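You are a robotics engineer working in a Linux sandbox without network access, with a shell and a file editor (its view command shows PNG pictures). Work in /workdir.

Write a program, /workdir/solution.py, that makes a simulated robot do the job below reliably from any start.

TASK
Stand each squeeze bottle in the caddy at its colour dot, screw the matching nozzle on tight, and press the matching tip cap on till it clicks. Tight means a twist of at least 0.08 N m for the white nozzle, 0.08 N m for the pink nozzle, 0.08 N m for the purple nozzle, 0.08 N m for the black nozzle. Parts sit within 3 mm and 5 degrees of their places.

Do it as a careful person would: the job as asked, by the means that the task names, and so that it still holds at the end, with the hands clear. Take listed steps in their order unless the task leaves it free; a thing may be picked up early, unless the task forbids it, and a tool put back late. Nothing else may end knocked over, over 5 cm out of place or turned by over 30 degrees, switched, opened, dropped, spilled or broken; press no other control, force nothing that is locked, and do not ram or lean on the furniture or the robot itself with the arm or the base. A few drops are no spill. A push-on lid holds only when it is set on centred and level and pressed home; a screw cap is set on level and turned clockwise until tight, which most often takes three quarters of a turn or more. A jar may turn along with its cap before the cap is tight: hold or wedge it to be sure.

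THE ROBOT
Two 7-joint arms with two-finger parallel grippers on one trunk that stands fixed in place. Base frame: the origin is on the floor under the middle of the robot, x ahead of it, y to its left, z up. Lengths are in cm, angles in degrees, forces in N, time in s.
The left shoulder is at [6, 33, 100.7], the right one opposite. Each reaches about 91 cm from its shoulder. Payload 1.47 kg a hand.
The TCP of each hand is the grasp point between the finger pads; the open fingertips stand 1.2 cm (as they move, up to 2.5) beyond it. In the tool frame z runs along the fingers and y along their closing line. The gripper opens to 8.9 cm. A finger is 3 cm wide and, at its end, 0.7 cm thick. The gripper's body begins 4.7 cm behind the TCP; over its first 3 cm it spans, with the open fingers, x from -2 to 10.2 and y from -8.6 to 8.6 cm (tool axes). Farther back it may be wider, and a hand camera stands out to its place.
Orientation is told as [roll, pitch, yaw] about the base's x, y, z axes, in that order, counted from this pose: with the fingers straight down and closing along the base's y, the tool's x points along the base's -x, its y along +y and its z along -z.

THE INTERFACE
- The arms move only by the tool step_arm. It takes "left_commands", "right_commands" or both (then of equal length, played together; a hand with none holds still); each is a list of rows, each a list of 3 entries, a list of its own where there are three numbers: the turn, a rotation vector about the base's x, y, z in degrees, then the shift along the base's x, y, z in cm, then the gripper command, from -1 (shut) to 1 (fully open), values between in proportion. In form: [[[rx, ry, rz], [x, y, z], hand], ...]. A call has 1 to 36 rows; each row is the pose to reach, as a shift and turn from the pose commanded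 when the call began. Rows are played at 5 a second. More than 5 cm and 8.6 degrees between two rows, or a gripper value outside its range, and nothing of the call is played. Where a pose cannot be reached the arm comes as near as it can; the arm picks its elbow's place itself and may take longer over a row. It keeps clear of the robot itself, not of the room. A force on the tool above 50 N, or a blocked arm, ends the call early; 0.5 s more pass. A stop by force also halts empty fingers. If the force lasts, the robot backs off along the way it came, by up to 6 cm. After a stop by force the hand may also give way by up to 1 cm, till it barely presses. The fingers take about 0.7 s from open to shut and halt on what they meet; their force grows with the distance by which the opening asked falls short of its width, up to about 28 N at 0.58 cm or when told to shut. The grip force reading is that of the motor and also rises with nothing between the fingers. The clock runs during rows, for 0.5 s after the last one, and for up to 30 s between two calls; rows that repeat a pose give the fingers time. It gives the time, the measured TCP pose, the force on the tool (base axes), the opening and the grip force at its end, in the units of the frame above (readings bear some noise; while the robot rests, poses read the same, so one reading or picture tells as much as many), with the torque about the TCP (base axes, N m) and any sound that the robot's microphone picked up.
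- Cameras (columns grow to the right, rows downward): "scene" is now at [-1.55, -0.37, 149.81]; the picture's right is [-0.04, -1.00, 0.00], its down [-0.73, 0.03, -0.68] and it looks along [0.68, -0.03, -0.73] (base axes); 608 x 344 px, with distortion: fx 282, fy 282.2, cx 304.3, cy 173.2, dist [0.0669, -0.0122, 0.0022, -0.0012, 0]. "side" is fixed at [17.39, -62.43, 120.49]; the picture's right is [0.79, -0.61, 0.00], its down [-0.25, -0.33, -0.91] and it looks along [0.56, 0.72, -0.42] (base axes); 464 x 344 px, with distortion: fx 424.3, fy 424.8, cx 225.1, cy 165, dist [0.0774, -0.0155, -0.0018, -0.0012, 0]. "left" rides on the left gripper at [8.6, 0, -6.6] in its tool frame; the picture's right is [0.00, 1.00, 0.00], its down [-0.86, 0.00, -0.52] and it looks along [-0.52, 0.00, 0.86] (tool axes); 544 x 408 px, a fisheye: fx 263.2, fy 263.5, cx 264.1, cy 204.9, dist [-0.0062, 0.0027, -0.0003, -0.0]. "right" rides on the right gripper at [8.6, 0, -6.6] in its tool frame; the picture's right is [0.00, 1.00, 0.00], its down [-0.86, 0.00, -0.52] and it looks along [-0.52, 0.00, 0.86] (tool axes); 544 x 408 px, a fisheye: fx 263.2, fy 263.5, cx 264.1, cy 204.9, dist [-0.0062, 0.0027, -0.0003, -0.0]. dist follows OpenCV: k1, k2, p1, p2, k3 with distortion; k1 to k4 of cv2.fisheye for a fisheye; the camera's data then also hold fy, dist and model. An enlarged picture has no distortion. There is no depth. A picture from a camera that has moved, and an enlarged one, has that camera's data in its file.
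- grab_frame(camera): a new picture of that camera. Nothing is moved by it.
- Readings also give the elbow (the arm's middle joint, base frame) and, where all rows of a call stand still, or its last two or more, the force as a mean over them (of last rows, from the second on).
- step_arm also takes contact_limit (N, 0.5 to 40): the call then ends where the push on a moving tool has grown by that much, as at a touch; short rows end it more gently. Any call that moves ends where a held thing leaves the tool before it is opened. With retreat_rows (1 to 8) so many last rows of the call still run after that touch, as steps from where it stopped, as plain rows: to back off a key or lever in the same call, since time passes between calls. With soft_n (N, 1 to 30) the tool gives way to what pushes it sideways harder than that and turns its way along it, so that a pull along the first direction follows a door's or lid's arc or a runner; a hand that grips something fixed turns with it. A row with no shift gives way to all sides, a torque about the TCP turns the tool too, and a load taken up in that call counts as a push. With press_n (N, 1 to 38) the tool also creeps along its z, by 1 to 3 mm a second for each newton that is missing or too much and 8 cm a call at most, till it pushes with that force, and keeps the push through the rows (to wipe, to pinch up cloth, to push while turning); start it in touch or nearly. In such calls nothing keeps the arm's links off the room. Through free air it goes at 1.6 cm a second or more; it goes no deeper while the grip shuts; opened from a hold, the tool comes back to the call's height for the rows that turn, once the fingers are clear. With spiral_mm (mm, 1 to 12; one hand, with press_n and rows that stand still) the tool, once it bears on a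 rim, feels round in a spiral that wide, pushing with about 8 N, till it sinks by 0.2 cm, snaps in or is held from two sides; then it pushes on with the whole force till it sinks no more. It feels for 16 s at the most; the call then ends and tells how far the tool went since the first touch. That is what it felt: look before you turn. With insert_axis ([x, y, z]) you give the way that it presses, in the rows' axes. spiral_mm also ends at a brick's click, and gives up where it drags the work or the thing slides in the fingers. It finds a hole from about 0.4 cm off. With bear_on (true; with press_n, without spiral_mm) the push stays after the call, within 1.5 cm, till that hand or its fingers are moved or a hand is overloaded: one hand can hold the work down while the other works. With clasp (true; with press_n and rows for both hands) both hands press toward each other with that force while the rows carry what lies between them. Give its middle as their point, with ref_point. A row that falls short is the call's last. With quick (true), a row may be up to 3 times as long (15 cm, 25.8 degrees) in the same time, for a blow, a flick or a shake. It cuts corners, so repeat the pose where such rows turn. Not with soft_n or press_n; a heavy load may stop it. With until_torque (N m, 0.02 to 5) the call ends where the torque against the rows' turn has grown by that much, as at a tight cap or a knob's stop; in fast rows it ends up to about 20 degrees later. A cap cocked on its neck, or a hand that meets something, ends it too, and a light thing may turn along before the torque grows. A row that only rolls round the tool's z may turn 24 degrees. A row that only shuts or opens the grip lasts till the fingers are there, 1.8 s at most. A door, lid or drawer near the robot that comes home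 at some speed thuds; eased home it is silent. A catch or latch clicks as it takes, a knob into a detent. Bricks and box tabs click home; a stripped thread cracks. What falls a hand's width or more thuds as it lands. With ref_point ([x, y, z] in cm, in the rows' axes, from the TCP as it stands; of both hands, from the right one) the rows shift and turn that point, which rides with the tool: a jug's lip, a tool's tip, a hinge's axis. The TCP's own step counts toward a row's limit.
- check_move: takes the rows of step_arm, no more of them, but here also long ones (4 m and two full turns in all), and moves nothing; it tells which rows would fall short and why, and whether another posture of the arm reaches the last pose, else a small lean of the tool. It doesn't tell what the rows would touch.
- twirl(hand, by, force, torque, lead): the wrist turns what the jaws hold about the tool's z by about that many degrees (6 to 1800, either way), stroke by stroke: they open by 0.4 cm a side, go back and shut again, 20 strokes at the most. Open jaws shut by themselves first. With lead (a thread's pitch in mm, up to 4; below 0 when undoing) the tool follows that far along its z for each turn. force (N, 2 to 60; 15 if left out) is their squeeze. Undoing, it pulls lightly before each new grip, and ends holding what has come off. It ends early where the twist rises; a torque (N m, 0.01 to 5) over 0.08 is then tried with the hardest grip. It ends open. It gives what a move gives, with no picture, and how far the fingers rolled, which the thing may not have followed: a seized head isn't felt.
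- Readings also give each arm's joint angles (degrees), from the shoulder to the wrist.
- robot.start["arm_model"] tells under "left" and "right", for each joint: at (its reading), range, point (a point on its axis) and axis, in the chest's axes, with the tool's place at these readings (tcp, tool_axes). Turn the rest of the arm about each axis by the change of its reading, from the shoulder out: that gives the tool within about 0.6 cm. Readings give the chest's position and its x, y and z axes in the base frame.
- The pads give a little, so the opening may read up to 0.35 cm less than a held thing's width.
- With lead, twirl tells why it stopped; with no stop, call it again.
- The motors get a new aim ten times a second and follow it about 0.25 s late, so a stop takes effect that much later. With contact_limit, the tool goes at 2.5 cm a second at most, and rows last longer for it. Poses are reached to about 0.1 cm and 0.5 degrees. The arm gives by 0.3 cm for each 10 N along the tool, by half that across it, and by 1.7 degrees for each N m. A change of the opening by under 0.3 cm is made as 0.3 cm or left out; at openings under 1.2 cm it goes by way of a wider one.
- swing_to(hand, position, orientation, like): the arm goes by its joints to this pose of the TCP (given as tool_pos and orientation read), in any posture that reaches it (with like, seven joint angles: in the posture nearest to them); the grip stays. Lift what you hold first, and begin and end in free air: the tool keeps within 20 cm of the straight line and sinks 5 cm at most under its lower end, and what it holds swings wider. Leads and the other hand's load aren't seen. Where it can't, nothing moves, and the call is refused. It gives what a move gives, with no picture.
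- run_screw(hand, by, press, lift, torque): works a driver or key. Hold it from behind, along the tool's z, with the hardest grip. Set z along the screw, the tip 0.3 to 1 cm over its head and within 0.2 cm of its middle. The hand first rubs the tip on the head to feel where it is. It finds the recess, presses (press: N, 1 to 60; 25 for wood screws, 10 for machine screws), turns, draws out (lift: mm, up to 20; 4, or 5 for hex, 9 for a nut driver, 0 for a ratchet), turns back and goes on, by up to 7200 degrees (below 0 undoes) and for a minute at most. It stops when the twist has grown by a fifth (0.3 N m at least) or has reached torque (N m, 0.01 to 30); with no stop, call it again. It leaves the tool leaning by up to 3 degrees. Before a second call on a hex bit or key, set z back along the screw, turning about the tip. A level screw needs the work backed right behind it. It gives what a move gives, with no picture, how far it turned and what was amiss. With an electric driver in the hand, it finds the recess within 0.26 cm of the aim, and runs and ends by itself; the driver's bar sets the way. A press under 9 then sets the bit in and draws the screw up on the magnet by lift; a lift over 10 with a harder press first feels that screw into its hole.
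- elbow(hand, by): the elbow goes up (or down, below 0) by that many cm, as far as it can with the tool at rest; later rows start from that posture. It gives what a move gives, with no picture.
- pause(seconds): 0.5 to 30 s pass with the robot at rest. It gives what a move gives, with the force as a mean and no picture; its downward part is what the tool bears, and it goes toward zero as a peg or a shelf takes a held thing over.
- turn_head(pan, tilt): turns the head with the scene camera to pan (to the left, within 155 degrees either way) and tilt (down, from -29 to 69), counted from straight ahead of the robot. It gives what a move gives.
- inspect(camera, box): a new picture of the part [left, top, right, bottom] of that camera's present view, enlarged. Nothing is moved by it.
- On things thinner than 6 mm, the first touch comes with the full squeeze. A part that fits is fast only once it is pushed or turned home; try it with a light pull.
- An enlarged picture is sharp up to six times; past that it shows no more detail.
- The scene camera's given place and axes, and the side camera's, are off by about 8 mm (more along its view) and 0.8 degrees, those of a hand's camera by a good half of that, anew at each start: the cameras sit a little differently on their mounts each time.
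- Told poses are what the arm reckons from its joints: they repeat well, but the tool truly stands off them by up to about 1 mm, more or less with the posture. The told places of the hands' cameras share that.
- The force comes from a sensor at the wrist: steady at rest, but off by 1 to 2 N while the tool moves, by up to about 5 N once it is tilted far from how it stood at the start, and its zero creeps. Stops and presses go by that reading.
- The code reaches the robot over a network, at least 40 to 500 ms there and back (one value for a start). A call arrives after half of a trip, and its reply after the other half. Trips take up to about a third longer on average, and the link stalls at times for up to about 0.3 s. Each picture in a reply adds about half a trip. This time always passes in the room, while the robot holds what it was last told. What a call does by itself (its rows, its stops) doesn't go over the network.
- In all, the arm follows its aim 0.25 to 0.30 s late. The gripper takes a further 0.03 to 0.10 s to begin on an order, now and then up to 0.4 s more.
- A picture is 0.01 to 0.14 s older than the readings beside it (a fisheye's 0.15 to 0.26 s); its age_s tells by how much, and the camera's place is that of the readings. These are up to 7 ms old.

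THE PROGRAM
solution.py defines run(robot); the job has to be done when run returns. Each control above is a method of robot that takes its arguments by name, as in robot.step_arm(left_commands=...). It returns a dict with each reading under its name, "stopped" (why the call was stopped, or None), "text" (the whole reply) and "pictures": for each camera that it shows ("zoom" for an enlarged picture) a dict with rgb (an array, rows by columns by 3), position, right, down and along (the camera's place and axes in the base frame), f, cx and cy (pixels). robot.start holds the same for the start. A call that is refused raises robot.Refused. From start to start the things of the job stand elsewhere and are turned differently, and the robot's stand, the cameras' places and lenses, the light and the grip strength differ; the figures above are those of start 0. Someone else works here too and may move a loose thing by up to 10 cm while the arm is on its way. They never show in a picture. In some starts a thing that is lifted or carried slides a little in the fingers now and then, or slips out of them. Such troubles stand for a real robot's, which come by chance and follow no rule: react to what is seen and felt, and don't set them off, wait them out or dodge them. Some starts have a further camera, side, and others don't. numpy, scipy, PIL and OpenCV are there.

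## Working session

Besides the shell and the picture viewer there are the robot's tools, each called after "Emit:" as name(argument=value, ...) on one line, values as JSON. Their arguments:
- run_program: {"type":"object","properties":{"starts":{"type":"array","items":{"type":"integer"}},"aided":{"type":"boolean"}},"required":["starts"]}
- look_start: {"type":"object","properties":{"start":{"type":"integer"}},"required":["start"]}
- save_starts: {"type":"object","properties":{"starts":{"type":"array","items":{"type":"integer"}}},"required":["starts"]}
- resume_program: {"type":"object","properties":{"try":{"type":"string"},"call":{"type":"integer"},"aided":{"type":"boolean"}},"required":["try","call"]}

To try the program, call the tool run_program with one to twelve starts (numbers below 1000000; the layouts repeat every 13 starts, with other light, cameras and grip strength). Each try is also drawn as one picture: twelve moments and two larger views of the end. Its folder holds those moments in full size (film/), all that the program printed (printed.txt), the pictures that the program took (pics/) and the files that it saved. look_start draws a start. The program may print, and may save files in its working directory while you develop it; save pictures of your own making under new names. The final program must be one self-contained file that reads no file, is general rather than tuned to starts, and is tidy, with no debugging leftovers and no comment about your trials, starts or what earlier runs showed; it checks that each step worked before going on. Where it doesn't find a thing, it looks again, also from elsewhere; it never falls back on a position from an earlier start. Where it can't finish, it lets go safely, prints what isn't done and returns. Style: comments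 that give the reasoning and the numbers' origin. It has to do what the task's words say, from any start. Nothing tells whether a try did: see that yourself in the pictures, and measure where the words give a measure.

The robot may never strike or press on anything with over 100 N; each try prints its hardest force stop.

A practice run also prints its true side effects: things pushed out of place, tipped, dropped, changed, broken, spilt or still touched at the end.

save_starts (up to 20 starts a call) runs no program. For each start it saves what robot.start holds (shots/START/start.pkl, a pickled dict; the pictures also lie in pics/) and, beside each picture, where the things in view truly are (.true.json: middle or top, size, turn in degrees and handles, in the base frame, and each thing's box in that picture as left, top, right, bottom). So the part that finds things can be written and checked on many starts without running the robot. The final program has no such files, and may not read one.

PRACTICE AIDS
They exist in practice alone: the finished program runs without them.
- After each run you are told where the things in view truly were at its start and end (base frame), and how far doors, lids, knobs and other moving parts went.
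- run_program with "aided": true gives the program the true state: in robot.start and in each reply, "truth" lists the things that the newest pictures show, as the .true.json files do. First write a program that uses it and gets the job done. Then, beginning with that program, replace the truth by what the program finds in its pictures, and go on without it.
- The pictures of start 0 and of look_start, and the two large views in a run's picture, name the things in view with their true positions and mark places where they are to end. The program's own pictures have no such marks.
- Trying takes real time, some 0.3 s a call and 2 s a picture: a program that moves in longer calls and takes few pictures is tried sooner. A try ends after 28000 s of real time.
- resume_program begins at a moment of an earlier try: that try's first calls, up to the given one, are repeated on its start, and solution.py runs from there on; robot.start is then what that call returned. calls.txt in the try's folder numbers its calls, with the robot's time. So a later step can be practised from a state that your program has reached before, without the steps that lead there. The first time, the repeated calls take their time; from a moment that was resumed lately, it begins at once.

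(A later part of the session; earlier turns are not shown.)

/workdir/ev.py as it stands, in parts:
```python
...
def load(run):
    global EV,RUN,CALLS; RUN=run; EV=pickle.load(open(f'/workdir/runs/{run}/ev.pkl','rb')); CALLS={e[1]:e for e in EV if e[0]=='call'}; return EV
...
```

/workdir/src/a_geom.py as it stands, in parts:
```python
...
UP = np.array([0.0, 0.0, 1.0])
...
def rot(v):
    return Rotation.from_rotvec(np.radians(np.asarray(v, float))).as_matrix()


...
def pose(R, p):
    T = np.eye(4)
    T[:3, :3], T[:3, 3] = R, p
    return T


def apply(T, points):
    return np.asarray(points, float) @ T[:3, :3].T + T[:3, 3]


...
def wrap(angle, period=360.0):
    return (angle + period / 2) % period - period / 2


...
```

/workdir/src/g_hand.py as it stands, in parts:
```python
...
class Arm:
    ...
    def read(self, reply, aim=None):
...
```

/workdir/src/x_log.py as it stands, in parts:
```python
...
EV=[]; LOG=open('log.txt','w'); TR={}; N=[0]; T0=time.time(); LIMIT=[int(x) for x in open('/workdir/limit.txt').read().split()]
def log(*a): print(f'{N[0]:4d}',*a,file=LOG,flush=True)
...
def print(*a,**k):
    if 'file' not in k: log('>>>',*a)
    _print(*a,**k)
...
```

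Emit:
run_program(starts=[1,9,2,7,11,4], aided=true)

```text
start 1: the program ran to its end; ended at 1854 s after 1431 calls; force stops 0; side effects: none; picture: runs/022_start1/film.png
truly, at the start (base frame, cm): bottle caddy middle [79.2, 10.0, 75.6], turned -87.0 degrees; white squeeze bottle middle [56.7, -8.4, 77.8], turned 100.0 degrees; pink squeeze bottle middle [68.8, 25.6, 77.8], turned 0.0 degrees; purple squeeze bottle middle [67.5, -7.9, 77.8], turned 105.0 degrees; black squeeze bottle middle [53.9, 25.8, 77.8], turned 36.0 degrees; white nozzle middle [69.8, 2.7, 75.3], turned -133.0 degrees; white tip cap middle [59.1, 28.5, 74.7], turned 97.0 degrees; pink nozzle middle [59.5, 2.1, 75.3], turned -177.0 degrees; pink tip cap middle [59.7, 7.8, 74.7], turned -106.0 degrees; purple nozzle middle [66.4, 18.1, 75.3], turned 153.0 degrees; purple tip cap middle [54.8, -2.1, 74.7], turned 36.0 degrees; black nozzle middle [70.6, 10.2, 75.3], turned -60.0 degrees; black tip cap middle [57.3, 12.2, 74.7], turned -98.0 degrees; green dosing cup middle [54.2, -14.8, 76.0], turned 180.0 degrees; green dosing cup middle [54.2, -21.4, 76.0], turned 180.0 degrees; green dosing cup middle [54.2, -28.0, 76.0], turned 180.0 degrees
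truly, at the end (base frame, cm): bottle caddy middle [79.2, 10.0, 75.6], turned -87.0 degrees; white squeeze bottle middle [79.5, 19.1, 78.6], turned 94.0 degrees; pink squeeze bottle middle [79.8, 13.1, 78.6], turned 1.0 degrees; purple squeeze bottle middle [80.2, 7.0, 78.6], turned 93.0 degrees; black squeeze bottle middle [80.4, 1.1, 78.6], turned 1.0 degrees; white nozzle middle [79.5, 19.1, 83.7], turned 16.0 degrees; white tip cap middle [59.1, 28.5, 74.7], turned 97.0 degrees; pink nozzle middle [79.8, 13.1, 83.0], turned 92.0 degrees; pink tip cap middle [79.8, 13.1, 84.5], turned -177.0 degrees; purple nozzle middle [80.2, 7.0, 83.0], turned 170.0 degrees; purple tip cap middle [80.2, 7.0, 84.5], turned -155.0 degrees; black nozzle middle [80.4, 1.1, 83.0], turned -139.0 degrees; black tip cap middle [80.4, 1.1, 84.5], turned -176.0 degrees; label card middle [62.0, 58.0, 91.1], turned -90.0 degrees; green dosing cup middle [54.2, -41.2, 76.0], turned 180.0 degrees; green dosing cup middle [54.2, -34.6, 76.0], turned 180.0 degrees
trouble: the bottle is no longer between the fingers
black bottle: in place
trouble: the bottle is no longer between the fingers
purple bottle: in place
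white bottle: in place
INJECT a 0.00
trouble: the bottle is no longer between the fingers
trouble: no pink bottle is in sight
pink bottle: in place
INJECT n 0.97
trouble: the nozzle is no longer between the fingers
INJECT m 0.47
trouble: the nozzle is no longer between the fingers
INJECT a 0.00
trouble: the nozzle is no longer between the fingers
black nozzle: in place
black nozzle: turned by 908 degrees, to a twist of 0.24 N m
purple nozzle: in place
purple nozzle: turned by 905 degrees, to a twist of 0.45 N m
pink nozzle: moved to where it can be taken
pink nozzle: moved to where it can be taken
pink nozzle: in place
pink nozzle: turned by 910 degrees, to a twist of 0.37 N m
trouble: there is no way to take the white nozzle
trouble: no white nozzle is in sight
trouble: no white nozzle is in sight
trouble: no white nozzle is in sight
trouble: no white nozzle is in sight
trouble: no white nozzle is in sight
trouble: the white nozzle is not where it was
INJECT m 0.65
trouble: the tip cap is no longer between the fingers
black tip cap: in place
pink tip cap: in place
trouble: there is no way to take the purple tip cap
purple tip cap: drawn into the open
purple tip cap: in place
trouble: no white nozzle is in sight
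trouble: the fingers get no hold of the white nozzle
trouble: no white nozzle is in sight
trouble: the fingers get no hold of the white nozzle
trouble: there is no way to take the white nozzle
trouble: no white nozzle is in sight
trouble: there is no way to take the white nozzle
trouble: the fingers get no hold of the white nozzle
white: NOT DONE: nozzle screwed tight, tip cap pressed on
pink: done
purple: done
black: done
1431 calls, 1315s real, cpu 299s

start 9: the program ran to its end; ended at 1791 s after 940 calls; force stops 0; side effects: none; picture: runs/022_start9/film.png
truly, at the start (base frame, cm): bottle caddy middle [78.6, 5.9, 75.6], turned -97.0 degrees; white squeeze bottle middle [62.4, -15.0, 77.8], turned -105.0 degrees; pink squeeze bottle middle [73.4, 28.6, 77.8], turned 3.0 degrees; purple squeeze bottle middle [67.5, -7.5, 77.8], turned 11.0 degrees; black squeeze bottle middle [69.5, 12.9, 77.8], turned -176.0 degrees; white nozzle middle [67.8, -0.6, 75.3], turned -68.0 degrees; white tip cap middle [54.4, 10.7, 74.8], turned 153.0 degrees; pink nozzle middle [62.5, -0.3, 75.3], turned 74.0 degrees; pink tip cap middle [58.6, 27.7, 74.7], turned 40.0 degrees; purple nozzle middle [60.0, 16.2, 75.3], turned 146.0 degrees; purple tip cap middle [60.3, -7.6, 74.7], turned 121.0 degrees; black nozzle middle [61.0, 8.0, 75.3], turned -147.0 degrees; black tip cap middle [54.2, 7.3, 74.7], turned 167.0 degrees; green dosing cup middle [54.2, -19.8, 76.0], turned 180.0 degrees; green dosing cup middle [54.2, -26.4, 76.0], turned 180.0 degrees; label card middle [62.0, 53.0, 91.1], turned -90.0 degrees
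truly, at the end (base frame, cm): bottle caddy middle [78.6, 5.9, 75.6], turned -97.0 degrees; white squeeze bottle middle [80.5, 14.7, 78.6], turned -99.0 degrees; pink squeeze bottle middle [79.7, 8.8, 78.6], turned -99.0 degrees; purple squeeze bottle middle [79.0, 2.8, 78.6], turned -8.0 degrees; black squeeze bottle middle [78.2, -3.2, 78.6], turned 171.0 degrees; white nozzle middle [80.5, 14.7, 83.0], turned -10.0 degrees; white tip cap middle [80.5, 14.7, 84.5], turned 83.0 degrees; pink nozzle middle [79.7, 8.8, 83.0], turned -15.0 degrees; pink tip cap middle [79.7, 8.8, 84.5], turned -134.0 degrees; purple nozzle middle [79.0, 2.8, 83.0], turned 100.0 degrees; purple tip cap middle [79.0, 2.8, 84.5], turned -171.0 degrees; black nozzle middle [78.2, -3.2, 83.0], turned -8.0 degrees; black tip cap middle [78.2, -3.2, 84.5], turned 72.0 degrees; label card middle [62.0, 53.0, 91.1], turned -90.0 degrees; green dosing cup middle [54.2, -46.2, 76.0], turned 180.0 degrees; green dosing cup middle [54.2, -39.6, 76.0], turned 180.0 degrees
truly, parts that move: top sink unit drawer slides from 0 (shut) to 475 (open) mm: 0 at the start, 0 to 0 on the way, 0 at the end
black bottle: in place
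purple bottle: in place
white bottle: in place
pink bottle: in place
white nozzle: in place
white nozzle: turned by 906 degrees, to a twist of 0.38 N m
black nozzle: in place
black nozzle: turned by 907 degrees, to a twist of 0.37 N m
INJECT m 0.53
trouble: the nozzle is no longer between the fingers
INJECT m 0.74
trouble: the nozzle is no longer between the fingers
purple nozzle: in place
purple nozzle: turned by 910 degrees, to a twist of 0.26 N m
trouble: the fingers touched something on their way down to the pink nozzle
pink nozzle: in place
pink nozzle: turned by 908 degrees, to a twist of 0.34 N m
INJECT m 0.50
trouble: the tip cap is no longer between the fingers
purple tip cap: in place
trouble: the jaws shut to 0.00 cm, which is not a tip cap's width
black tip cap: in place
white tip cap: in place
trouble: there is no way to take the pink tip cap
pink tip cap: drawn into the open
pink tip cap: in place
white: done
pink: done
purple: done
black: done
940 calls, 978s real, cpu 120s

start 2: the program ran to its end; ended at 1054 s after 789 calls; force stops 0; side effects: none; picture: runs/022_start2/film.png
truly, at the start (base frame, cm): bottle caddy middle [78.8, 9.7, 75.6], turned -86.0 degrees; white squeeze bottle middle [55.6, -3.1, 77.8], turned -63.0 degrees; pink squeeze bottle middle [77.2, 32.7, 77.8], turned -156.0 degrees; purple squeeze bottle middle [67.5, -0.4, 77.8], turned 13.0 degrees; black squeeze bottle middle [70.7, 34.3, 77.8], turned -16.0 degrees; white nozzle middle [70.7, 16.3, 75.3], turned 86.0 degrees; white tip cap middle [63.0, 15.2, 74.7], turned -4.0 degrees; pink nozzle middle [63.1, 5.1, 75.3], turned -90.0 degrees; pink tip cap middle [56.0, 20.8, 74.7], turned -3.0 degrees; purple nozzle middle [65.9, 26.1,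 75.3], turned -170.0 degrees; purple tip cap middle [51.9, 12.0, 74.7], turned 56.0 degrees; black nozzle middle [70.0, 8.3, 75.3], turned 16.0 degrees; black tip cap middle [52.9, 6.7, 74.7], turned -161.0 degrees; green dosing cup middle [54.2, -14.8, 76.0], turned 180.0 degrees; green dosing cup middle [54.2, -21.4, 76.0], turned 180.0 degrees; green dosing cup middle [54.2, -28.0, 76.0], turned 180.0 degrees
truly, at the end (base frame, cm): bottle caddy middle [78.8, 9.7, 75.6], turned -86.0 degrees; white squeeze bottle middle [79.0, 18.7, 78.6], turned -88.0 degrees; pink squeeze bottle middle [80.8, 12.8, 79.0], turned -176.0 degrees; purple squeeze bottle middle [79.8, 6.7, 78.6], turned 3.0 degrees; black squeeze bottle middle [84.2, 1.2, 78.8], turned -56.0 degrees; white nozzle middle [79.0, 18.7, 83.0], turned 16.0 degrees; white tip cap middle [79.0, 18.7, 84.5], turned -160.0 degrees; pink nozzle middle [63.1, 5.1, 75.3], turned -90.0 degrees; pink tip cap middle [56.0, 20.8, 74.7], turned -3.0 degrees; purple nozzle middle [79.8, 6.7, 83.0], turned 2.0 degrees; purple tip cap middle [79.8, 6.7, 84.5], turned 132.0 degrees; black nozzle middle [70.0, 8.3, 75.3], turned 16.0 degrees; black tip cap middle [52.9, 6.7, 74.7], turned -161.0 degrees; label card middle [62.0, 58.0, 91.1], turned -90.0 degrees; green dosing cup middle [54.2, -41.2, 76.0], turned 180.0 degrees; green dosing cup middle [54.2, -34.6, 76.0], turned 180.0 degrees
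truly, parts that move: top sink unit drawer slides from 0 (shut) to 475 (open) mm: 0 at the start, 0 to 0 on the way, 0 at the end
purple bottle: in place
INJECT n 0.77
trouble: the bottle is no longer between the fingers
INJECT m 0.74
trouble: the bottle is no longer between the fingers
INJECT n 0.95
trouble: the bottle is no longer between the fingers
white bottle: moved to where it can be taken
white bottle: in place
trouble: no pink or black bottle is in sight
trouble: there is no way to take the pink bottle
trouble: there is no way to take the black bottle
trouble: no pink or black bottle is in sight
trouble: there is no way to take the pink bottle
trouble: no pink or black bottle is in sight
trouble: no pink or black bottle is in sight
trouble: there is no way to take the pink bottle
trouble: no black bottle is in sight
trouble: no black bottle is in sight
purple nozzle: in place
purple nozzle: turned by 910 degrees, to a twist of 0.20 N m
white nozzle: in place
white nozzle: turned by 909 degrees, to a twist of 0.30 N m
trouble: the jaws shut to 0.00 cm, which is not a tip cap's width
white tip cap: in place
purple tip cap: in place
trouble: there is no way to take the black bottle
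trouble: no pink or black bottle is in sight
trouble: there is no way to take the pink bottle
trouble: no pink or black bottle is in sight
trouble: no pink or black bottle is in sight
trouble: there is no way to take the pink bottle
trouble: no pink or black bottle is in sight
trouble: no pink or black bottle is in sight
trouble: there is no way to take the pink bottle
trouble: no black bottle is in sight
trouble: no black bottle is in sight
white: done
pink: NOT DONE: bottle stood in the caddy, nozzle screwed tight, tip cap pressed on
purple: done
black: NOT DONE: bottle stood in the caddy, nozzle screwed tight, tip cap pressed on
789 calls, 771s real, cpu 175s

start 7: the program ran to its end; ended at 772 s after 507 calls; force stops 0; side effects: none; picture: runs/022_start7/film.png
truly, at the start (base frame, cm): bottle caddy middle [79.5, -3.2, 75.6], turned -97.0 degrees; white squeeze bottle middle [65.4, -15.5, 77.8], turned -82.0 degrees; pink squeeze bottle middle [67.3, 4.2, 77.8], turned 70.0 degrees; purple squeeze bottle middle [65.8, -23.5, 77.8], turned 158.0 degrees; black squeeze bottle middle [58.7, 16.9, 77.8], turned 153.0 degrees; white nozzle middle [69.5, -2.4, 75.3], turned -80.0 degrees; white tip cap middle [52.3, 2.6, 74.8], turned -171.0 degrees; pink nozzle middle [57.3, -17.7, 75.3], turned 98.0 degrees; pink tip cap middle [54.5, -2.1, 74.7], turned -163.0 degrees; purple nozzle middle [64.7, 11.2, 75.3], turned -96.0 degrees; purple tip cap middle [58.4, -1.1, 74.7], turned 136.0 degrees; black nozzle middle [61.6, -6.5, 75.3], turned 40.0 degrees; black tip cap middle [53.0, 6.6, 74.7], turned -98.0 degrees; label card middle [62.0, 43.0, 91.1], turned -90.0 degrees; green dosing cup middle [54.2, -29.8, 76.0], turned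 180.0 degrees; green dosing cup middle [54.2, -36.4, 76.0], turned 180.0 degrees
truly, at the end (base frame, cm): bottle caddy middle [79.5, -3.2, 75.6], turned -97.0 degrees; white squeeze bottle middle [81.3, 5.7, 78.6], turned -97.0 degrees; pink squeeze bottle middle [80.6, -0.3, 78.6], turned 80.0 degrees; purple squeeze bottle middle [79.9, -6.3, 78.6], turned 173.0 degrees; black squeeze bottle middle [65.8, -4.1, 77.8], turned 83.0 degrees; white nozzle middle [71.6, 6.6, 75.3], turned 85.0 degrees; white tip cap middle [52.3, 2.6, 74.8], turned -171.0 degrees; pink nozzle middle [80.6, -0.3, 83.0], turned -10.0 degrees; pink tip cap middle [54.5, -2.1, 74.7], turned -163.0 degrees; purple nozzle middle [69.4, 4.8, 75.0], turned 101.0 degrees; purple tip cap middle [58.4, -1.1, 74.7], turned 136.0 degrees; black nozzle middle [65.8, -4.1, 82.9], turned 172.0 degrees; black tip cap middle [53.0, 6.6, 74.7], turned -98.0 degrees; label card middle [62.0, 43.0, 91.1], turned -90.0 degrees; green dosing cup middle [54.2, -49.6, 76.0], turned 180.0 degrees; green dosing cup middle [54.2, -43.0, 76.0], turned 180.0 degrees
truly, parts that move: top sink unit drawer slides from 0 (shut) to 475 (open) mm: 0 at the start, 0 to 0 on the way, 0 at the end
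pink bottle: in place
purple bottle: in place
black bottle: in place
white bottle: in place
trouble: the jaws shut to 0.00 cm, which is not a nozzle's width
INJECT n 0.97
trouble: the nozzle is no longer between the fingers
INJECT n 0.78
trouble: the nozzle is no longer between the fingers
INJECT a 0.00
trouble: the nozzle is no longer between the fingers
pink nozzle: in place
pink nozzle: turned by 908 degrees, to a twist of 0.32 N m
trouble: the black bottle is not seen in its place
trouble: the right hand stays 0.9 cm and 1 degrees short of its aim
trouble: the right hand stays 0.9 cm and 1 degrees short of its aim
trouble: the right hand stays 0.9 cm and 1 degrees short of its aim
trouble: the right hand stays 0.9 cm and 1 degrees short of its aim
trouble: the right hand stays 0.9 cm and 1 degrees short of its aim
trouble: the right hand stays 0.9 cm and 1 degrees short of its aim
trouble: the right hand stays 0.9 cm and 1 degrees short of its aim
trouble: the right hand stays 0.9 cm and 1 degrees short of its aim
trouble: the right hand stays 0.9 cm and 1 degrees short of its aim
trouble: the right hand stays 0.9 cm and 1 degrees short of its aim
trouble: the right hand stays 0.9 cm and 1 degrees short of its aim
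trouble: the right hand stays 0.9 cm and 1 degrees short of its aim
trouble: the right hand stays 0.9 cm and 1 degrees short of its aim
trouble: the right hand stays 0.9 cm and 1 degrees short of its aim
trouble: the right hand stays 0.9 cm and 1 degrees short of its aim
trouble: the right hand stays 0.9 cm and 1 degrees short of its aim
trouble: the right hand stays 0.9 cm and 1 degrees short of its aim
white: NOT DONE: nozzle screwed tight, tip cap pressed on
pink: NOT DONE: tip cap pressed on
purple: NOT DONE: nozzle screwed tight, tip cap pressed on
black: NOT DONE: nozzle screwed tight, tip cap pressed on
507 calls, 476s real, cpu 67s

start 11: the program ran to its end; ended at 713 s after 518 calls; force stops 0; side effects: none; picture: runs/022_start11/film.png
truly, at the start (base frame, cm): bottle caddy middle [76.9, 4.3, 75.6], turned -99.0 degrees; white squeeze bottle middle [59.9, -5.1, 77.8], turned -175.0 degrees; pink squeeze bottle middle [75.1, 24.2, 77.8], turned 101.0 degrees; purple squeeze bottle middle [73.0, -14.1, 77.8], turned -156.0 degrees; black squeeze bottle middle [67.9, 26.5, 77.8], turned 160.0 degrees; white nozzle middle [65.5, 3.0, 75.3], turned -69.0 degrees; white tip cap middle [53.9, -0.2, 74.7], turned 105.0 degrees; pink nozzle middle [67.1, -9.1, 75.3], turned -87.0 degrees; pink tip cap middle [57.5, 18.2, 74.8], turned -177.0 degrees; purple nozzle middle [55.3, 10.6, 75.7], turned 150.0 degrees; purple tip cap middle [61.1, 5.5, 74.7], turned -119.0 degrees; black nozzle middle [61.9, 14.7, 75.3], turned 117.0 degrees; black tip cap middle [59.8, 1.0, 74.7], turned -138.0 degrees; green dosing cup middle [54.2, -19.8, 76.0], turned 180.0 degrees; green dosing cup middle [54.2, -26.4, 76.0], turned 180.0 degrees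; green dosing cup middle [54.2, -33.0, 76.0], turned 180.0 degrees
truly, at the end (base frame, cm): bottle caddy middle [76.8, 4.3, 75.6], turned -99.0 degrees; white squeeze bottle middle [79.1, 13.1, 78.6], turned 170.0 degrees; pink squeeze bottle middle [78.0, 7.1, 78.6], turned 78.0 degrees; purple squeeze bottle middle [56.8, -7.3, 77.8], turned 142.0 degrees; black squeeze bottle middle [77.5, -4.9, 79.0], turned 82.0 degrees; white nozzle middle [65.5, 3.0, 75.3], turned -69.0 degrees; white tip cap middle [53.9, -0.2, 74.7], turned 105.0 degrees; pink nozzle middle [78.0, 7.1, 83.0], turned -11.0 degrees; pink tip cap middle [57.5, 18.2, 74.8], turned -177.0 degrees; purple nozzle middle [56.8, -7.3, 82.9], turned 95.0 degrees; purple tip cap middle [61.1, 5.5, 74.7], turned -119.0 degrees; black nozzle middle [61.9, 14.7, 75.3], turned 117.0 degrees; black tip cap middle [59.8, 1.0, 74.7], turned -138.0 degrees; label card middle [62.0, 53.0, 91.1], turned -90.0 degrees; green dosing cup middle [54.2, -46.2, 76.0], turned 180.0 degrees; green dosing cup middle [54.2, -39.6, 76.0], turned 180.0 degrees
purple bottle: in place
white bottle: in place
pink bottle: in place
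INJECT m 0.72
trouble: the bottle is no longer between the fingers
trouble: no black bottle is in sight
trouble: no black bottle is in sight
trouble: no black bottle is in sight
trouble: there is no way to take the black bottle
trouble: no black bottle is in sight
trouble: no black bottle is in sight
black bottle: drawn into the open
INJECT a 0.00
trouble: the nozzle is no longer between the fingers
pink nozzle: in place
pink nozzle: turned by 911 degrees, to a twist of 0.21 N m
trouble: the purple bottle is not seen in its place
trouble: the right hand stays 1.0 cm and 1 degrees short of its aim
trouble: the right hand stays 1.0 cm and 1 degrees short of its aim
trouble: the right hand stays 1.0 cm and 1 degrees short of its aim
trouble: the right hand stays 0.9 cm and 1 degrees short of its aim
trouble: the right hand stays 0.9 cm and 1 degrees short of its aim
trouble: the right hand stays 0.9 cm and 1 degrees short of its aim
trouble: the right hand stays 0.9 cm and 1 degrees short of its aim
trouble: the right hand stays 0.9 cm and 1 degrees short of its aim
trouble: the right hand stays 0.9 cm and 1 degrees short of its aim
trouble: the right hand stays 0.9 cm and 1 degrees short of its aim
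trouble: the right hand stays 0.9 cm and 1 degrees short of its aim
trouble: the right hand stays 0.9 cm and 1 degrees short of its aim
trouble: the right hand stays 0.9 cm and 1 degrees short of its aim
trouble: the right hand stays 0.9 cm and 1 degrees short of its aim
trouble: the right hand stays 0.9 cm and 1 degrees short of its aim
trouble: the right hand stays 0.9 cm and 1 degrees short of its aim
trouble: the right hand stays 0.9 cm and 1 degrees short of its aim
trouble: the right hand stays 0.9 cm and 1 degrees short of its aim
white: NOT DONE: nozzle screwed tight, tip cap pressed on
pink: NOT DONE: tip cap pressed on
purple: NOT DONE: nozzle screwed tight, tip cap pressed on
black: NOT DONE: bottle stood in the caddy, nozzle screwed tight, tip cap pressed on
518 calls, 503s real, cpu 89s

start 4: the program ran to its end; ended at 789 s after 652 calls; force stops 0; side effects: none; picture: runs/022_start4/film.png
truly, at the start (base frame, cm): bottle caddy middle [81.8, 4.3, 75.6], turned -91.0 degrees; white squeeze bottle middle [58.5, -18.1, 77.8], turned 128.0 degrees; pink squeeze bottle middle [70.8, 12.9, 77.8], turned -99.0 degrees; purple squeeze bottle middle [71.4, -16.5, 77.8], turned -40.0 degrees; black squeeze bottle middle [71.6, 21.5, 77.8], turned -7.0 degrees; white nozzle middle [73.9, -5.7, 75.3], turned 175.0 degrees; white tip cap middle [70.1, -1.6, 74.8], turned -159.0 degrees; pink nozzle middle [64.3, -7.0, 75.3], turned 4.0 degrees; pink tip cap middle [60.1, 9.7, 74.7], turned -23.0 degrees; purple nozzle middle [65.8, 17.2, 75.3], turned -94.0 degrees; purple tip cap middle [66.0, -0.3, 74.7], turned -18.0 degrees; black nozzle middle [71.4, 3.6, 75.3], turned -115.0 degrees; black tip cap middle [60.5, -11.5, 74.7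], turned -66.0 degrees; green dosing cup middle [59.2, -24.8, 76.0], turned 180.0 degrees; green dosing cup middle [59.2, -31.4, 76.0], turned 180.0 degrees; label card middle [67.0, 48.0, 91.1], turned -90.0 degrees
truly, at the end (base frame, cm): bottle caddy middle [81.8, 4.4, 75.6], turned -91.0 degrees; white squeeze bottle middle [84.5, 13.8, 79.2], turned -164.0 degrees; pink squeeze bottle middle [60.2, 1.3, 77.8], turned -109.0 degrees; purple squeeze bottle middle [82.5, 1.3, 78.6], turned -4.0 degrees; black squeeze bottle middle [87.7, -9.5, 75.8], turned -124.0 degrees; white nozzle middle [73.9, -5.7, 75.3], turned 175.0 degrees; white tip cap middle [70.1, -1.6, 74.8], turned -159.0 degrees; pink nozzle middle [60.2, 1.3, 82.9], turned 165.0 degrees; pink tip cap middle [60.1, 9.7, 74.7], turned -23.0 degrees; purple nozzle middle [82.5, 1.3, 83.0], turned 10.0 degrees; purple tip cap middle [65.5, -3.9, 74.6], turned -129.0 degrees; black nozzle middle [71.4, 3.6, 75.3], turned -115.0 degrees; black tip cap middle [60.5, -11.5, 74.7], turned -66.0 degrees; label card middle [67.0, 48.0, 91.1], turned -90.0 degrees; green dosing cup middle [59.2, -51.2, 76.0], turned 180.0 degrees; green dosing cup middle [59.2, -44.6, 76.0], turned 180.0 degrees
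purple bottle: in place
pink bottle: in place
INJECT n 0.87
trouble: the bottle is no longer between the fingers
INJECT m 0.51
trouble: the bottle is no longer between the fingers
trouble: the left arm was stopped on its way
trouble: no white or black bottle is in sight
trouble: there is no way to take the white bottle
trouble: there is no way to take the black bottle
trouble: no white or black bottle is in sight
white bottle: drawn into the open
trouble: there is no way to take the white bottle
trouble: there is no way to take the black bottle
trouble: no white or black bottle is in sight
trouble: no black bottle is in sight
INJECT a 0.00
trouble: the nozzle is no longer between the fingers
purple nozzle: in place
purple nozzle: turned by 904 degrees, to a twist of 0.29 N m
trouble: no pink nozzle is in sight
trouble: the pink bottle is not seen in its place
trouble: the left hand stays 1.2 cm and 1 degrees short of its aim
trouble: the left hand stays 1.1 cm and 1 degrees short of its aim
trouble: the left hand stays 1.1 cm and 1 degrees short of its aim
trouble: the left hand stays 1.1 cm and 1 degrees short of its aim
trouble: the left hand stays 1.1 cm and 1 degrees short of its aim
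trouble: the left hand stays 1.1 cm and 1 degrees short of its aim
trouble: the left hand stays 1.1 cm and 1 degrees short of its aim
trouble: the left hand stays 1.1 cm and 1 degrees short of its aim
trouble: the left hand stays 1.1 cm and 1 degrees short of its aim
trouble: the left hand stays 1.1 cm and 1 degrees short of its aim
trouble: the left hand stays 1.1 cm and 1 degrees short of its aim
trouble: the left hand stays 1.1 cm and 1 degrees short of its aim
trouble: the left hand stays 1.1 cm and 1 degrees short of its aim
trouble: the left hand stays 1.1 cm and 1 degrees short of its aim
trouble: the left hand stays 1.1 cm and 1 degrees short of its aim
white: NOT DONE: bottle stood in the caddy, nozzle screwed tight, tip cap pressed on
pink: NOT DONE: nozzle screwed tight, tip cap pressed on
purple: NOT DONE: tip cap pressed on
black: NOT DONE: bottle stood in the caddy, nozzle screwed tight, tip cap pressed on
652 calls, 679s real, cpu 186s
```

```bash
cd /workdir; n=$(grep -n "not seen in its place" runs/022_start7/log.txt | head -1 | cut -d: -f1); sed -n "$((n-32)),$((n+40))p" runs/022_start7/log.txt | cut -c1-190
```

```text
 424    fit close_look nozzle 0.23 moved 0.43 5.4 black nozzle err [ 0.58  0.39 -0.4 ] tilt 90.0/0 yaw 42.4
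 424    fit close_look nozzle 0.19 moved 0.73 0.6 black nozzle err [ 0.99  0.23 -0.4 ] tilt 90.0/0 yaw -22.4
 424    fit close_look nozzle 0.27 moved 0.57 4.1 black nozzle err [ 0.13  0.59 -0.4 ] tilt 90.0/0 yaw 2.9
 424    fit close_look nozzle 0.21 moved 0.66 2.6 black nozzle err [-0.23  0.54 -0.4 ] tilt 90.0/0 yaw 39.6
 424    fit close_look nozzle 0.17 moved 0.50 2.6 black nozzle err [ 0.59  0.58 -0.4 ] tilt 90.0/0 yaw -25.6
 424    fit close_look nozzle 0.28 moved 0.39 7.3 black nozzle err [-0.04  0.11 -0.4 ] tilt 90.0/0 yaw -0.3
 424    fit close_look nozzle 0.20 moved 0.74 5.4 black nozzle err [-0.34 -0.26 -0.4 ] tilt 90.0/0 yaw 42.4
 424    fit close_look nozzle 0.23 moved 0.69 2.0 black nozzle err [-0.2  -0.42 -0.4 ] tilt 90.0/0 yaw -25.0
 424    fit close_look nozzle 0.31 moved 0.40 7.5 black nozzle err [ 0.03 -0.29 -0.4 ] tilt 90.0/0 yaw -0.5
 424    fit close_look nozzle 0.22 moved 0.57 1.9 black nozzle err [ 0.37 -0.49 -0.4 ] tilt 90.0/0 yaw 35.1
 424    fit close_look nozzle 0.25 moved 0.51 0.5 black nozzle err [ 0.63 -0.28 -0.4 ] tilt 90.0/0 yaw -23.5
 424    fit close_look nozzle 0.38 moved 0.77 4.8 black nozzle err [ 0.97  0.28 -0.66] tilt 120.0/0 yaw 2.2
 424    fit close_look nozzle 0.30 moved 0.58 0.5 black nozzle err [ 0.68  0.5  -0.66] tilt 120.0/0 yaw 36.5
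 424    fit close_look nozzle 0.30 moved 0.70 2.5 black nozzle err [ 0.77  0.57 -0.66] tilt 120.0/0 yaw -20.5
 424    fit close_look nozzle 0.34 moved 0.60 3.1 black nozzle err [ 0.1   0.62 -0.66] tilt 120.0/0 yaw 3.9
 424    fit close_look nozzle 0.31 moved 0.77 2.1 black nozzle err [-0.22  0.68 -0.66] tilt 120.0/0 yaw 39.1
 424    fit close_look nozzle 0.29 moved 0.61 2.1 black nozzle err [-0.32  0.25 -0.66] tilt 120.0/0 yaw -20.9
 424    fit close_look nozzle 0.33 moved 0.61 1.6 black nozzle err [-0.33  0.06 -0.66] tilt 120.0/0 yaw 5.4
 424    fit close_look nozzle 0.29 moved 0.68 4.3 black nozzle err [-0.31 -0.22 -0.66] tilt 120.0/0 yaw 41.3
 424    fit close_look nozzle 0.29 moved 0.80 3.4 black nozzle err [-0.35 -0.44 -0.66] tilt 120.0/0 yaw -26.4
 424    fit close_look nozzle 0.35 moved 0.78 2.2 black nozzle err [-0.   -0.66 -0.66] tilt 120.0/0 yaw 4.8
 424    fit close_look nozzle 0.32 moved 0.76 1.5 black nozzle err [ 0.71 -0.53 -0.66] tilt 120.0/0 yaw 35.5
 424    fit close_look nozzle 0.29 moved 0.55 2.7 black nozzle err [ 0.7  -0.28 -0.66] tilt 120.0/0 yaw -25.7
 425 656s st r 3 [ 78.65 -12.09  90.78] w 3.91 F [ 0.03  0.34 -0.78] Mz -0.07   
 426 660s st r 17 [ 78.61 -12.11  84.82] w 3.91 F [ 0.06  0.24 -0.73] Mz -0.05  {'contact_limit': 3.5} 
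 427 662s st r 1 [ 78.6  -12.12  84.82] w 2.56 F [-0.01  0.15 -0.69] Mz -0.04   
 428 663s st r 4 [ 78.59 -12.2   87.77] w 2.56 F [-0.16  0.13 -1.77] Mz -0.04   
 428 == place nozzle black
 429 665s sw r 0 [ 71.28 -11.17  93.05] w 2.56 F [ 0.4  0.3 -1.4] Mz -0.07 dq 0  
 430 666s st r 3 [ 71.31 -11.2   93.02] w 2.56 F [ 0.15  0.07 -1.8 ] Mz -0.02   
 431    fit review_grip nozzle 0.60 moved 0.28 2.0 black nozzle err [ 0.03  0.03 -0.23] tilt 2.0/0 yaw 7.7
 432    fit locate bottle 0.26 moved 0.14 0.5 purple squeeze bottle err [-0.81 -5.99  0.01] tilt 0.0/0 yaw -0.3
 432 >>> trouble: the black bottle is not seen in its place
 432 == put_down nozzle
 433 669s sw r 0 [65.48 -4.51 84.02] w 2.56 F [ 2.3 -0.8  9. ] Mz -0.07 dq 1  
 434 670s st r 3 [65.45 -4.5  84.02] w 2.56 F [ 2.43 -1.43 11.32] Mz -0.04   
 435 672s st r 3 [65.47 -4.47 84.01] w 2.56 F [ 1.96 -1.82 13.32] Mz -0.02   
 436 673s st r 3 [65.44 -4.46 84.01] w 2.56 F [ 2.12 -1.58 16.83] Mz -0.03   
 436 >>> trouble: the right hand stays 0.9 cm and 1 degrees short of its aim
 436 == put_down nozzle
 437 674s sw r 0 [65.45 -4.48 84.02] w 2.56 F [ 1.2 -0.9  9.3] Mz -0.03 dq 1  
 438 676s st r 3 [65.44 -4.45 84.02] w 2.56 F [ 1.2  -1.35 11.61] Mz -0.05   
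 439 677s st r 3 [65.42 -4.44 84.02] w 2.56 F [ 2.13 -1.15 13.78] Mz -0.02   
 440 679s st r 3 [65.41 -4.43 84.02] w 2.56 F [ 2.01 -1.57 16.92] Mz -0.04   
 440 >>> trouble: the right hand stays 0.9 cm and 1 degrees short of its aim
 440 == put_down nozzle
 441 680s sw r 0 [65.41 -4.44 84.02] w 2.56 F [ 1.3 -0.7  9.7] Mz -0.03 dq 1  
 442 681s st r 3 [65.4  -4.44 84.02] w 2.56 F [ 1.52 -0.76 11.79] Mz -0.02   
 443 683s st r 3 [65.42 -4.42 84.02] w 2.56 F [ 0.69 -1.06 13.79] Mz -0.06   
 444 684s st r 3 [65.4  -4.42 84.02] w 2.56 F [ 0.85 -0.83 17.16] Mz -0.06   
 444 >>> trouble: the right hand stays 0.9 cm and 1 degrees short of its aim
 444 == put_down nozzle
 445 685s sw r 0 [65.4  -4.41 84.02] w 2.56 F [ 1.1 -0.6  9.1] Mz -0.02 dq 1  
 446 687s st r 3 [65.39 -4.4  84.02] w 2.56 F [ 1.15 -0.82 11.56] Mz -0.05   
 447 688s st r 3 [65.38 -4.43 84.01] w 2.56 F [ 0.9  -0.34 14.07] Mz -0.07   
 448 689s st r 3 [65.38 -4.42 84.01] w 2.56 F [ 1.1  -0.74 17.16] Mz -0.04   
 448 >>> trouble: the right hand stays 0.9 cm and 1 degrees short of its aim
 448 == put_down nozzle
 449 690s sw r 0 [65.39 -4.41 84.01] w 2.56 F [ 1.1 -0.7  9.5] Mz -0.02 dq 1  
 450 692s st r 3 [65.39 -4.4  84.01] w 2.56 F [-0.34 -1.25 12.22] Mz -0.05   
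 451 693s st r 3 [65.37 -4.41 84.01] w 2.56 F [ 0.63 -0.44 14.19] Mz -0.03   
 452 694s st r 3 [65.37 -4.41 84.01] w 2.56 F [ 1.65 -0.44 15.85] Mz -0.05   
 452 >>> trouble: the right hand stays 0.9 cm and 1 degrees short of its aim
 452 == put_down nozzle
 453 696s sw r 0 [65.38 -4.39 84.01] w 2.56 F [ 1.  -0.2  9.3] Mz -0.08 dq 1  
 454 697s st r 3 [65.37 -4.4  84.01] w 2.56 F [ 0.25 -0.07 11.71] Mz -0.08   
 455 698s st r 3 [65.35 -4.4  84.01] w 2.56 F [ 0.73 -0.23 14.04] Mz -0.05   
 456 700s st r 3 [65.38 -4.39 84.01] w 2.56 F [-0.03 -0.81 16.26] Mz -0.07   
 456 >>> trouble: the right hand stays 0.9 cm and 1 degrees short of its aim
 456 == put_down nozzle
 457 701s sw r 0 [65.38 -4.38 84.01] w 2.56 F [ 0.7 -0.5  9.2] Mz -0.05 dq 1  
 458 702s st r 3 [65.37 -4.39 84.01] w 2.56 F [ 0.06 -0.26 11.63] Mz -0.05   
 459 704s st r 3 [65.35 -4.38 84.01] w 2.56 F [ 0.62 -0.41 13.79] Mz -0.03   
```

```bash
cd /workdir && cat > inj.py <<'E'
exec(open('ev.py').read())
import re
for d in sorted(glob.glob(f'runs/{sys.argv[1]}_start*')):
    run=d[5:]; load(run); L=open(d+'/log.txt').read().split('\n'); cur=None; inj=''
    for i,l in enumerate(L):
        if '== place' in l or '== pick' in l: cur=l.split('== ')[1].split(' ',1)[1].replace(' left','').replace(' right','')
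        if 'INJECT' in l: inj=l.split('INJECT')[1]
        if 'no longer between' in l:
            n=int(l.split()[0]); k,c=cur.rsplit(' ',1); nm=f"{c} {k.replace('bottle','squeeze bottle')}"; t=cad=None
            for e in EV:
                if e[0]=='view' and e[1]>n:
                    t=next((x for x in e[6] or [] if x['name']==nm),None); cad=cad or next((x for x in e[6] or [] if 'caddy' in x['name']),None)
                    if t and cad: break
            if t and cad:
                C=pose(rot(UP*cad['yaw']),[*cad['centre'][:2],74]); print(run,n,nm,inj or 'natural','in caddy frame',apply(np.linalg.inv(C),t['centre']).round(1),'tilt',t['tilt'],'yaw',round(wrap(t['yaw']-cad['yaw'])))
            else: print(run,n,nm,inj or 'natural','not seen')
            inj=''
E
python inj.py 022
```

```text
022_start1 52 black squeeze bottle natural in caddy frame [-17.2 -24.4   3.8] tilt 0 yaw 123
022_start1 116 white squeeze bottle natural in caddy frame [ 17.  -21.5   3.8] tilt 0 yaw -171
022_start1 208 pink squeeze bottle  a 0.00 in caddy frame [-3.1  0.9  4.6] tilt 0 yaw 90
022_start1 276 black nozzle  n 0.97 in caddy frame [ 20.6 -12.8   1.3] tilt 90 yaw 150
022_start1 311 pink nozzle  m 0.47 in caddy frame [ -1.7 -11.5   1. ] tilt 121 yaw 62
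022_start1 351 white nozzle  a 0.00 in caddy frame [-9.   0.8  9.7] tilt 0 yaw 102
022_start1 956 purple tip cap  m 0.65 in caddy frame [ 3.9 -2.6  4. ] tilt 0 yaw -73
022_start11 167 black squeeze bottle  m 0.72 in caddy frame [9.  2.1 5. ] tilt 66 yaw -180
022_start11 296 purple nozzle  a 0.00 in caddy frame [3.  0.8 9.7] tilt 0 yaw -137
022_start2 109 black squeeze bottle  n 0.77 in caddy frame [8.8 4.7 4.8] tilt 105 yaw 27
022_start2 136 white squeeze bottle  m 0.74 in caddy frame [-9.1  2.2  5. ] tilt 69 yaw 0
022_start2 170 pink squeeze bottle  n 0.95 in caddy frame [-3.   2.2  5. ] tilt 70 yaw -90
022_start4 148 white squeeze bottle  n 0.87 in caddy frame [-9.1  2.2  5. ] tilt 71 yaw -90
022_start4 181 black squeeze bottle  m 0.51 in caddy frame [13.7  6.1  1.8] tilt 90 yaw -33
022_start4 417 pink nozzle  a 0.00 in caddy frame [-3.   0.8  9.7] tilt 0 yaw -89
022_start7 222 white nozzle  n 0.97 in caddy frame [-8.6 -9.1  1.3] tilt 90 yaw -179
022_start7 253 purple nozzle  n 0.78 in caddy frame [ -6.7 -11.    1. ] tilt 120 yaw -162
022_start7 296 black nozzle  a 0.00 in caddy frame [9.  0.7 9.7] tilt 0 yaw -90
022_start9 421 pink nozzle  m 0.53 in caddy frame [-3.  -3.3  4.9] tilt 0 yaw -89
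022_start9 455 purple nozzle  m 0.74 in caddy frame [  7.5 -13.3   1.3] tilt 90 yaw -127
022_start9 712 white tip cap  m 0.50 in caddy frame [-8.  -7.9  0.6] tilt 90 yaw 133
```

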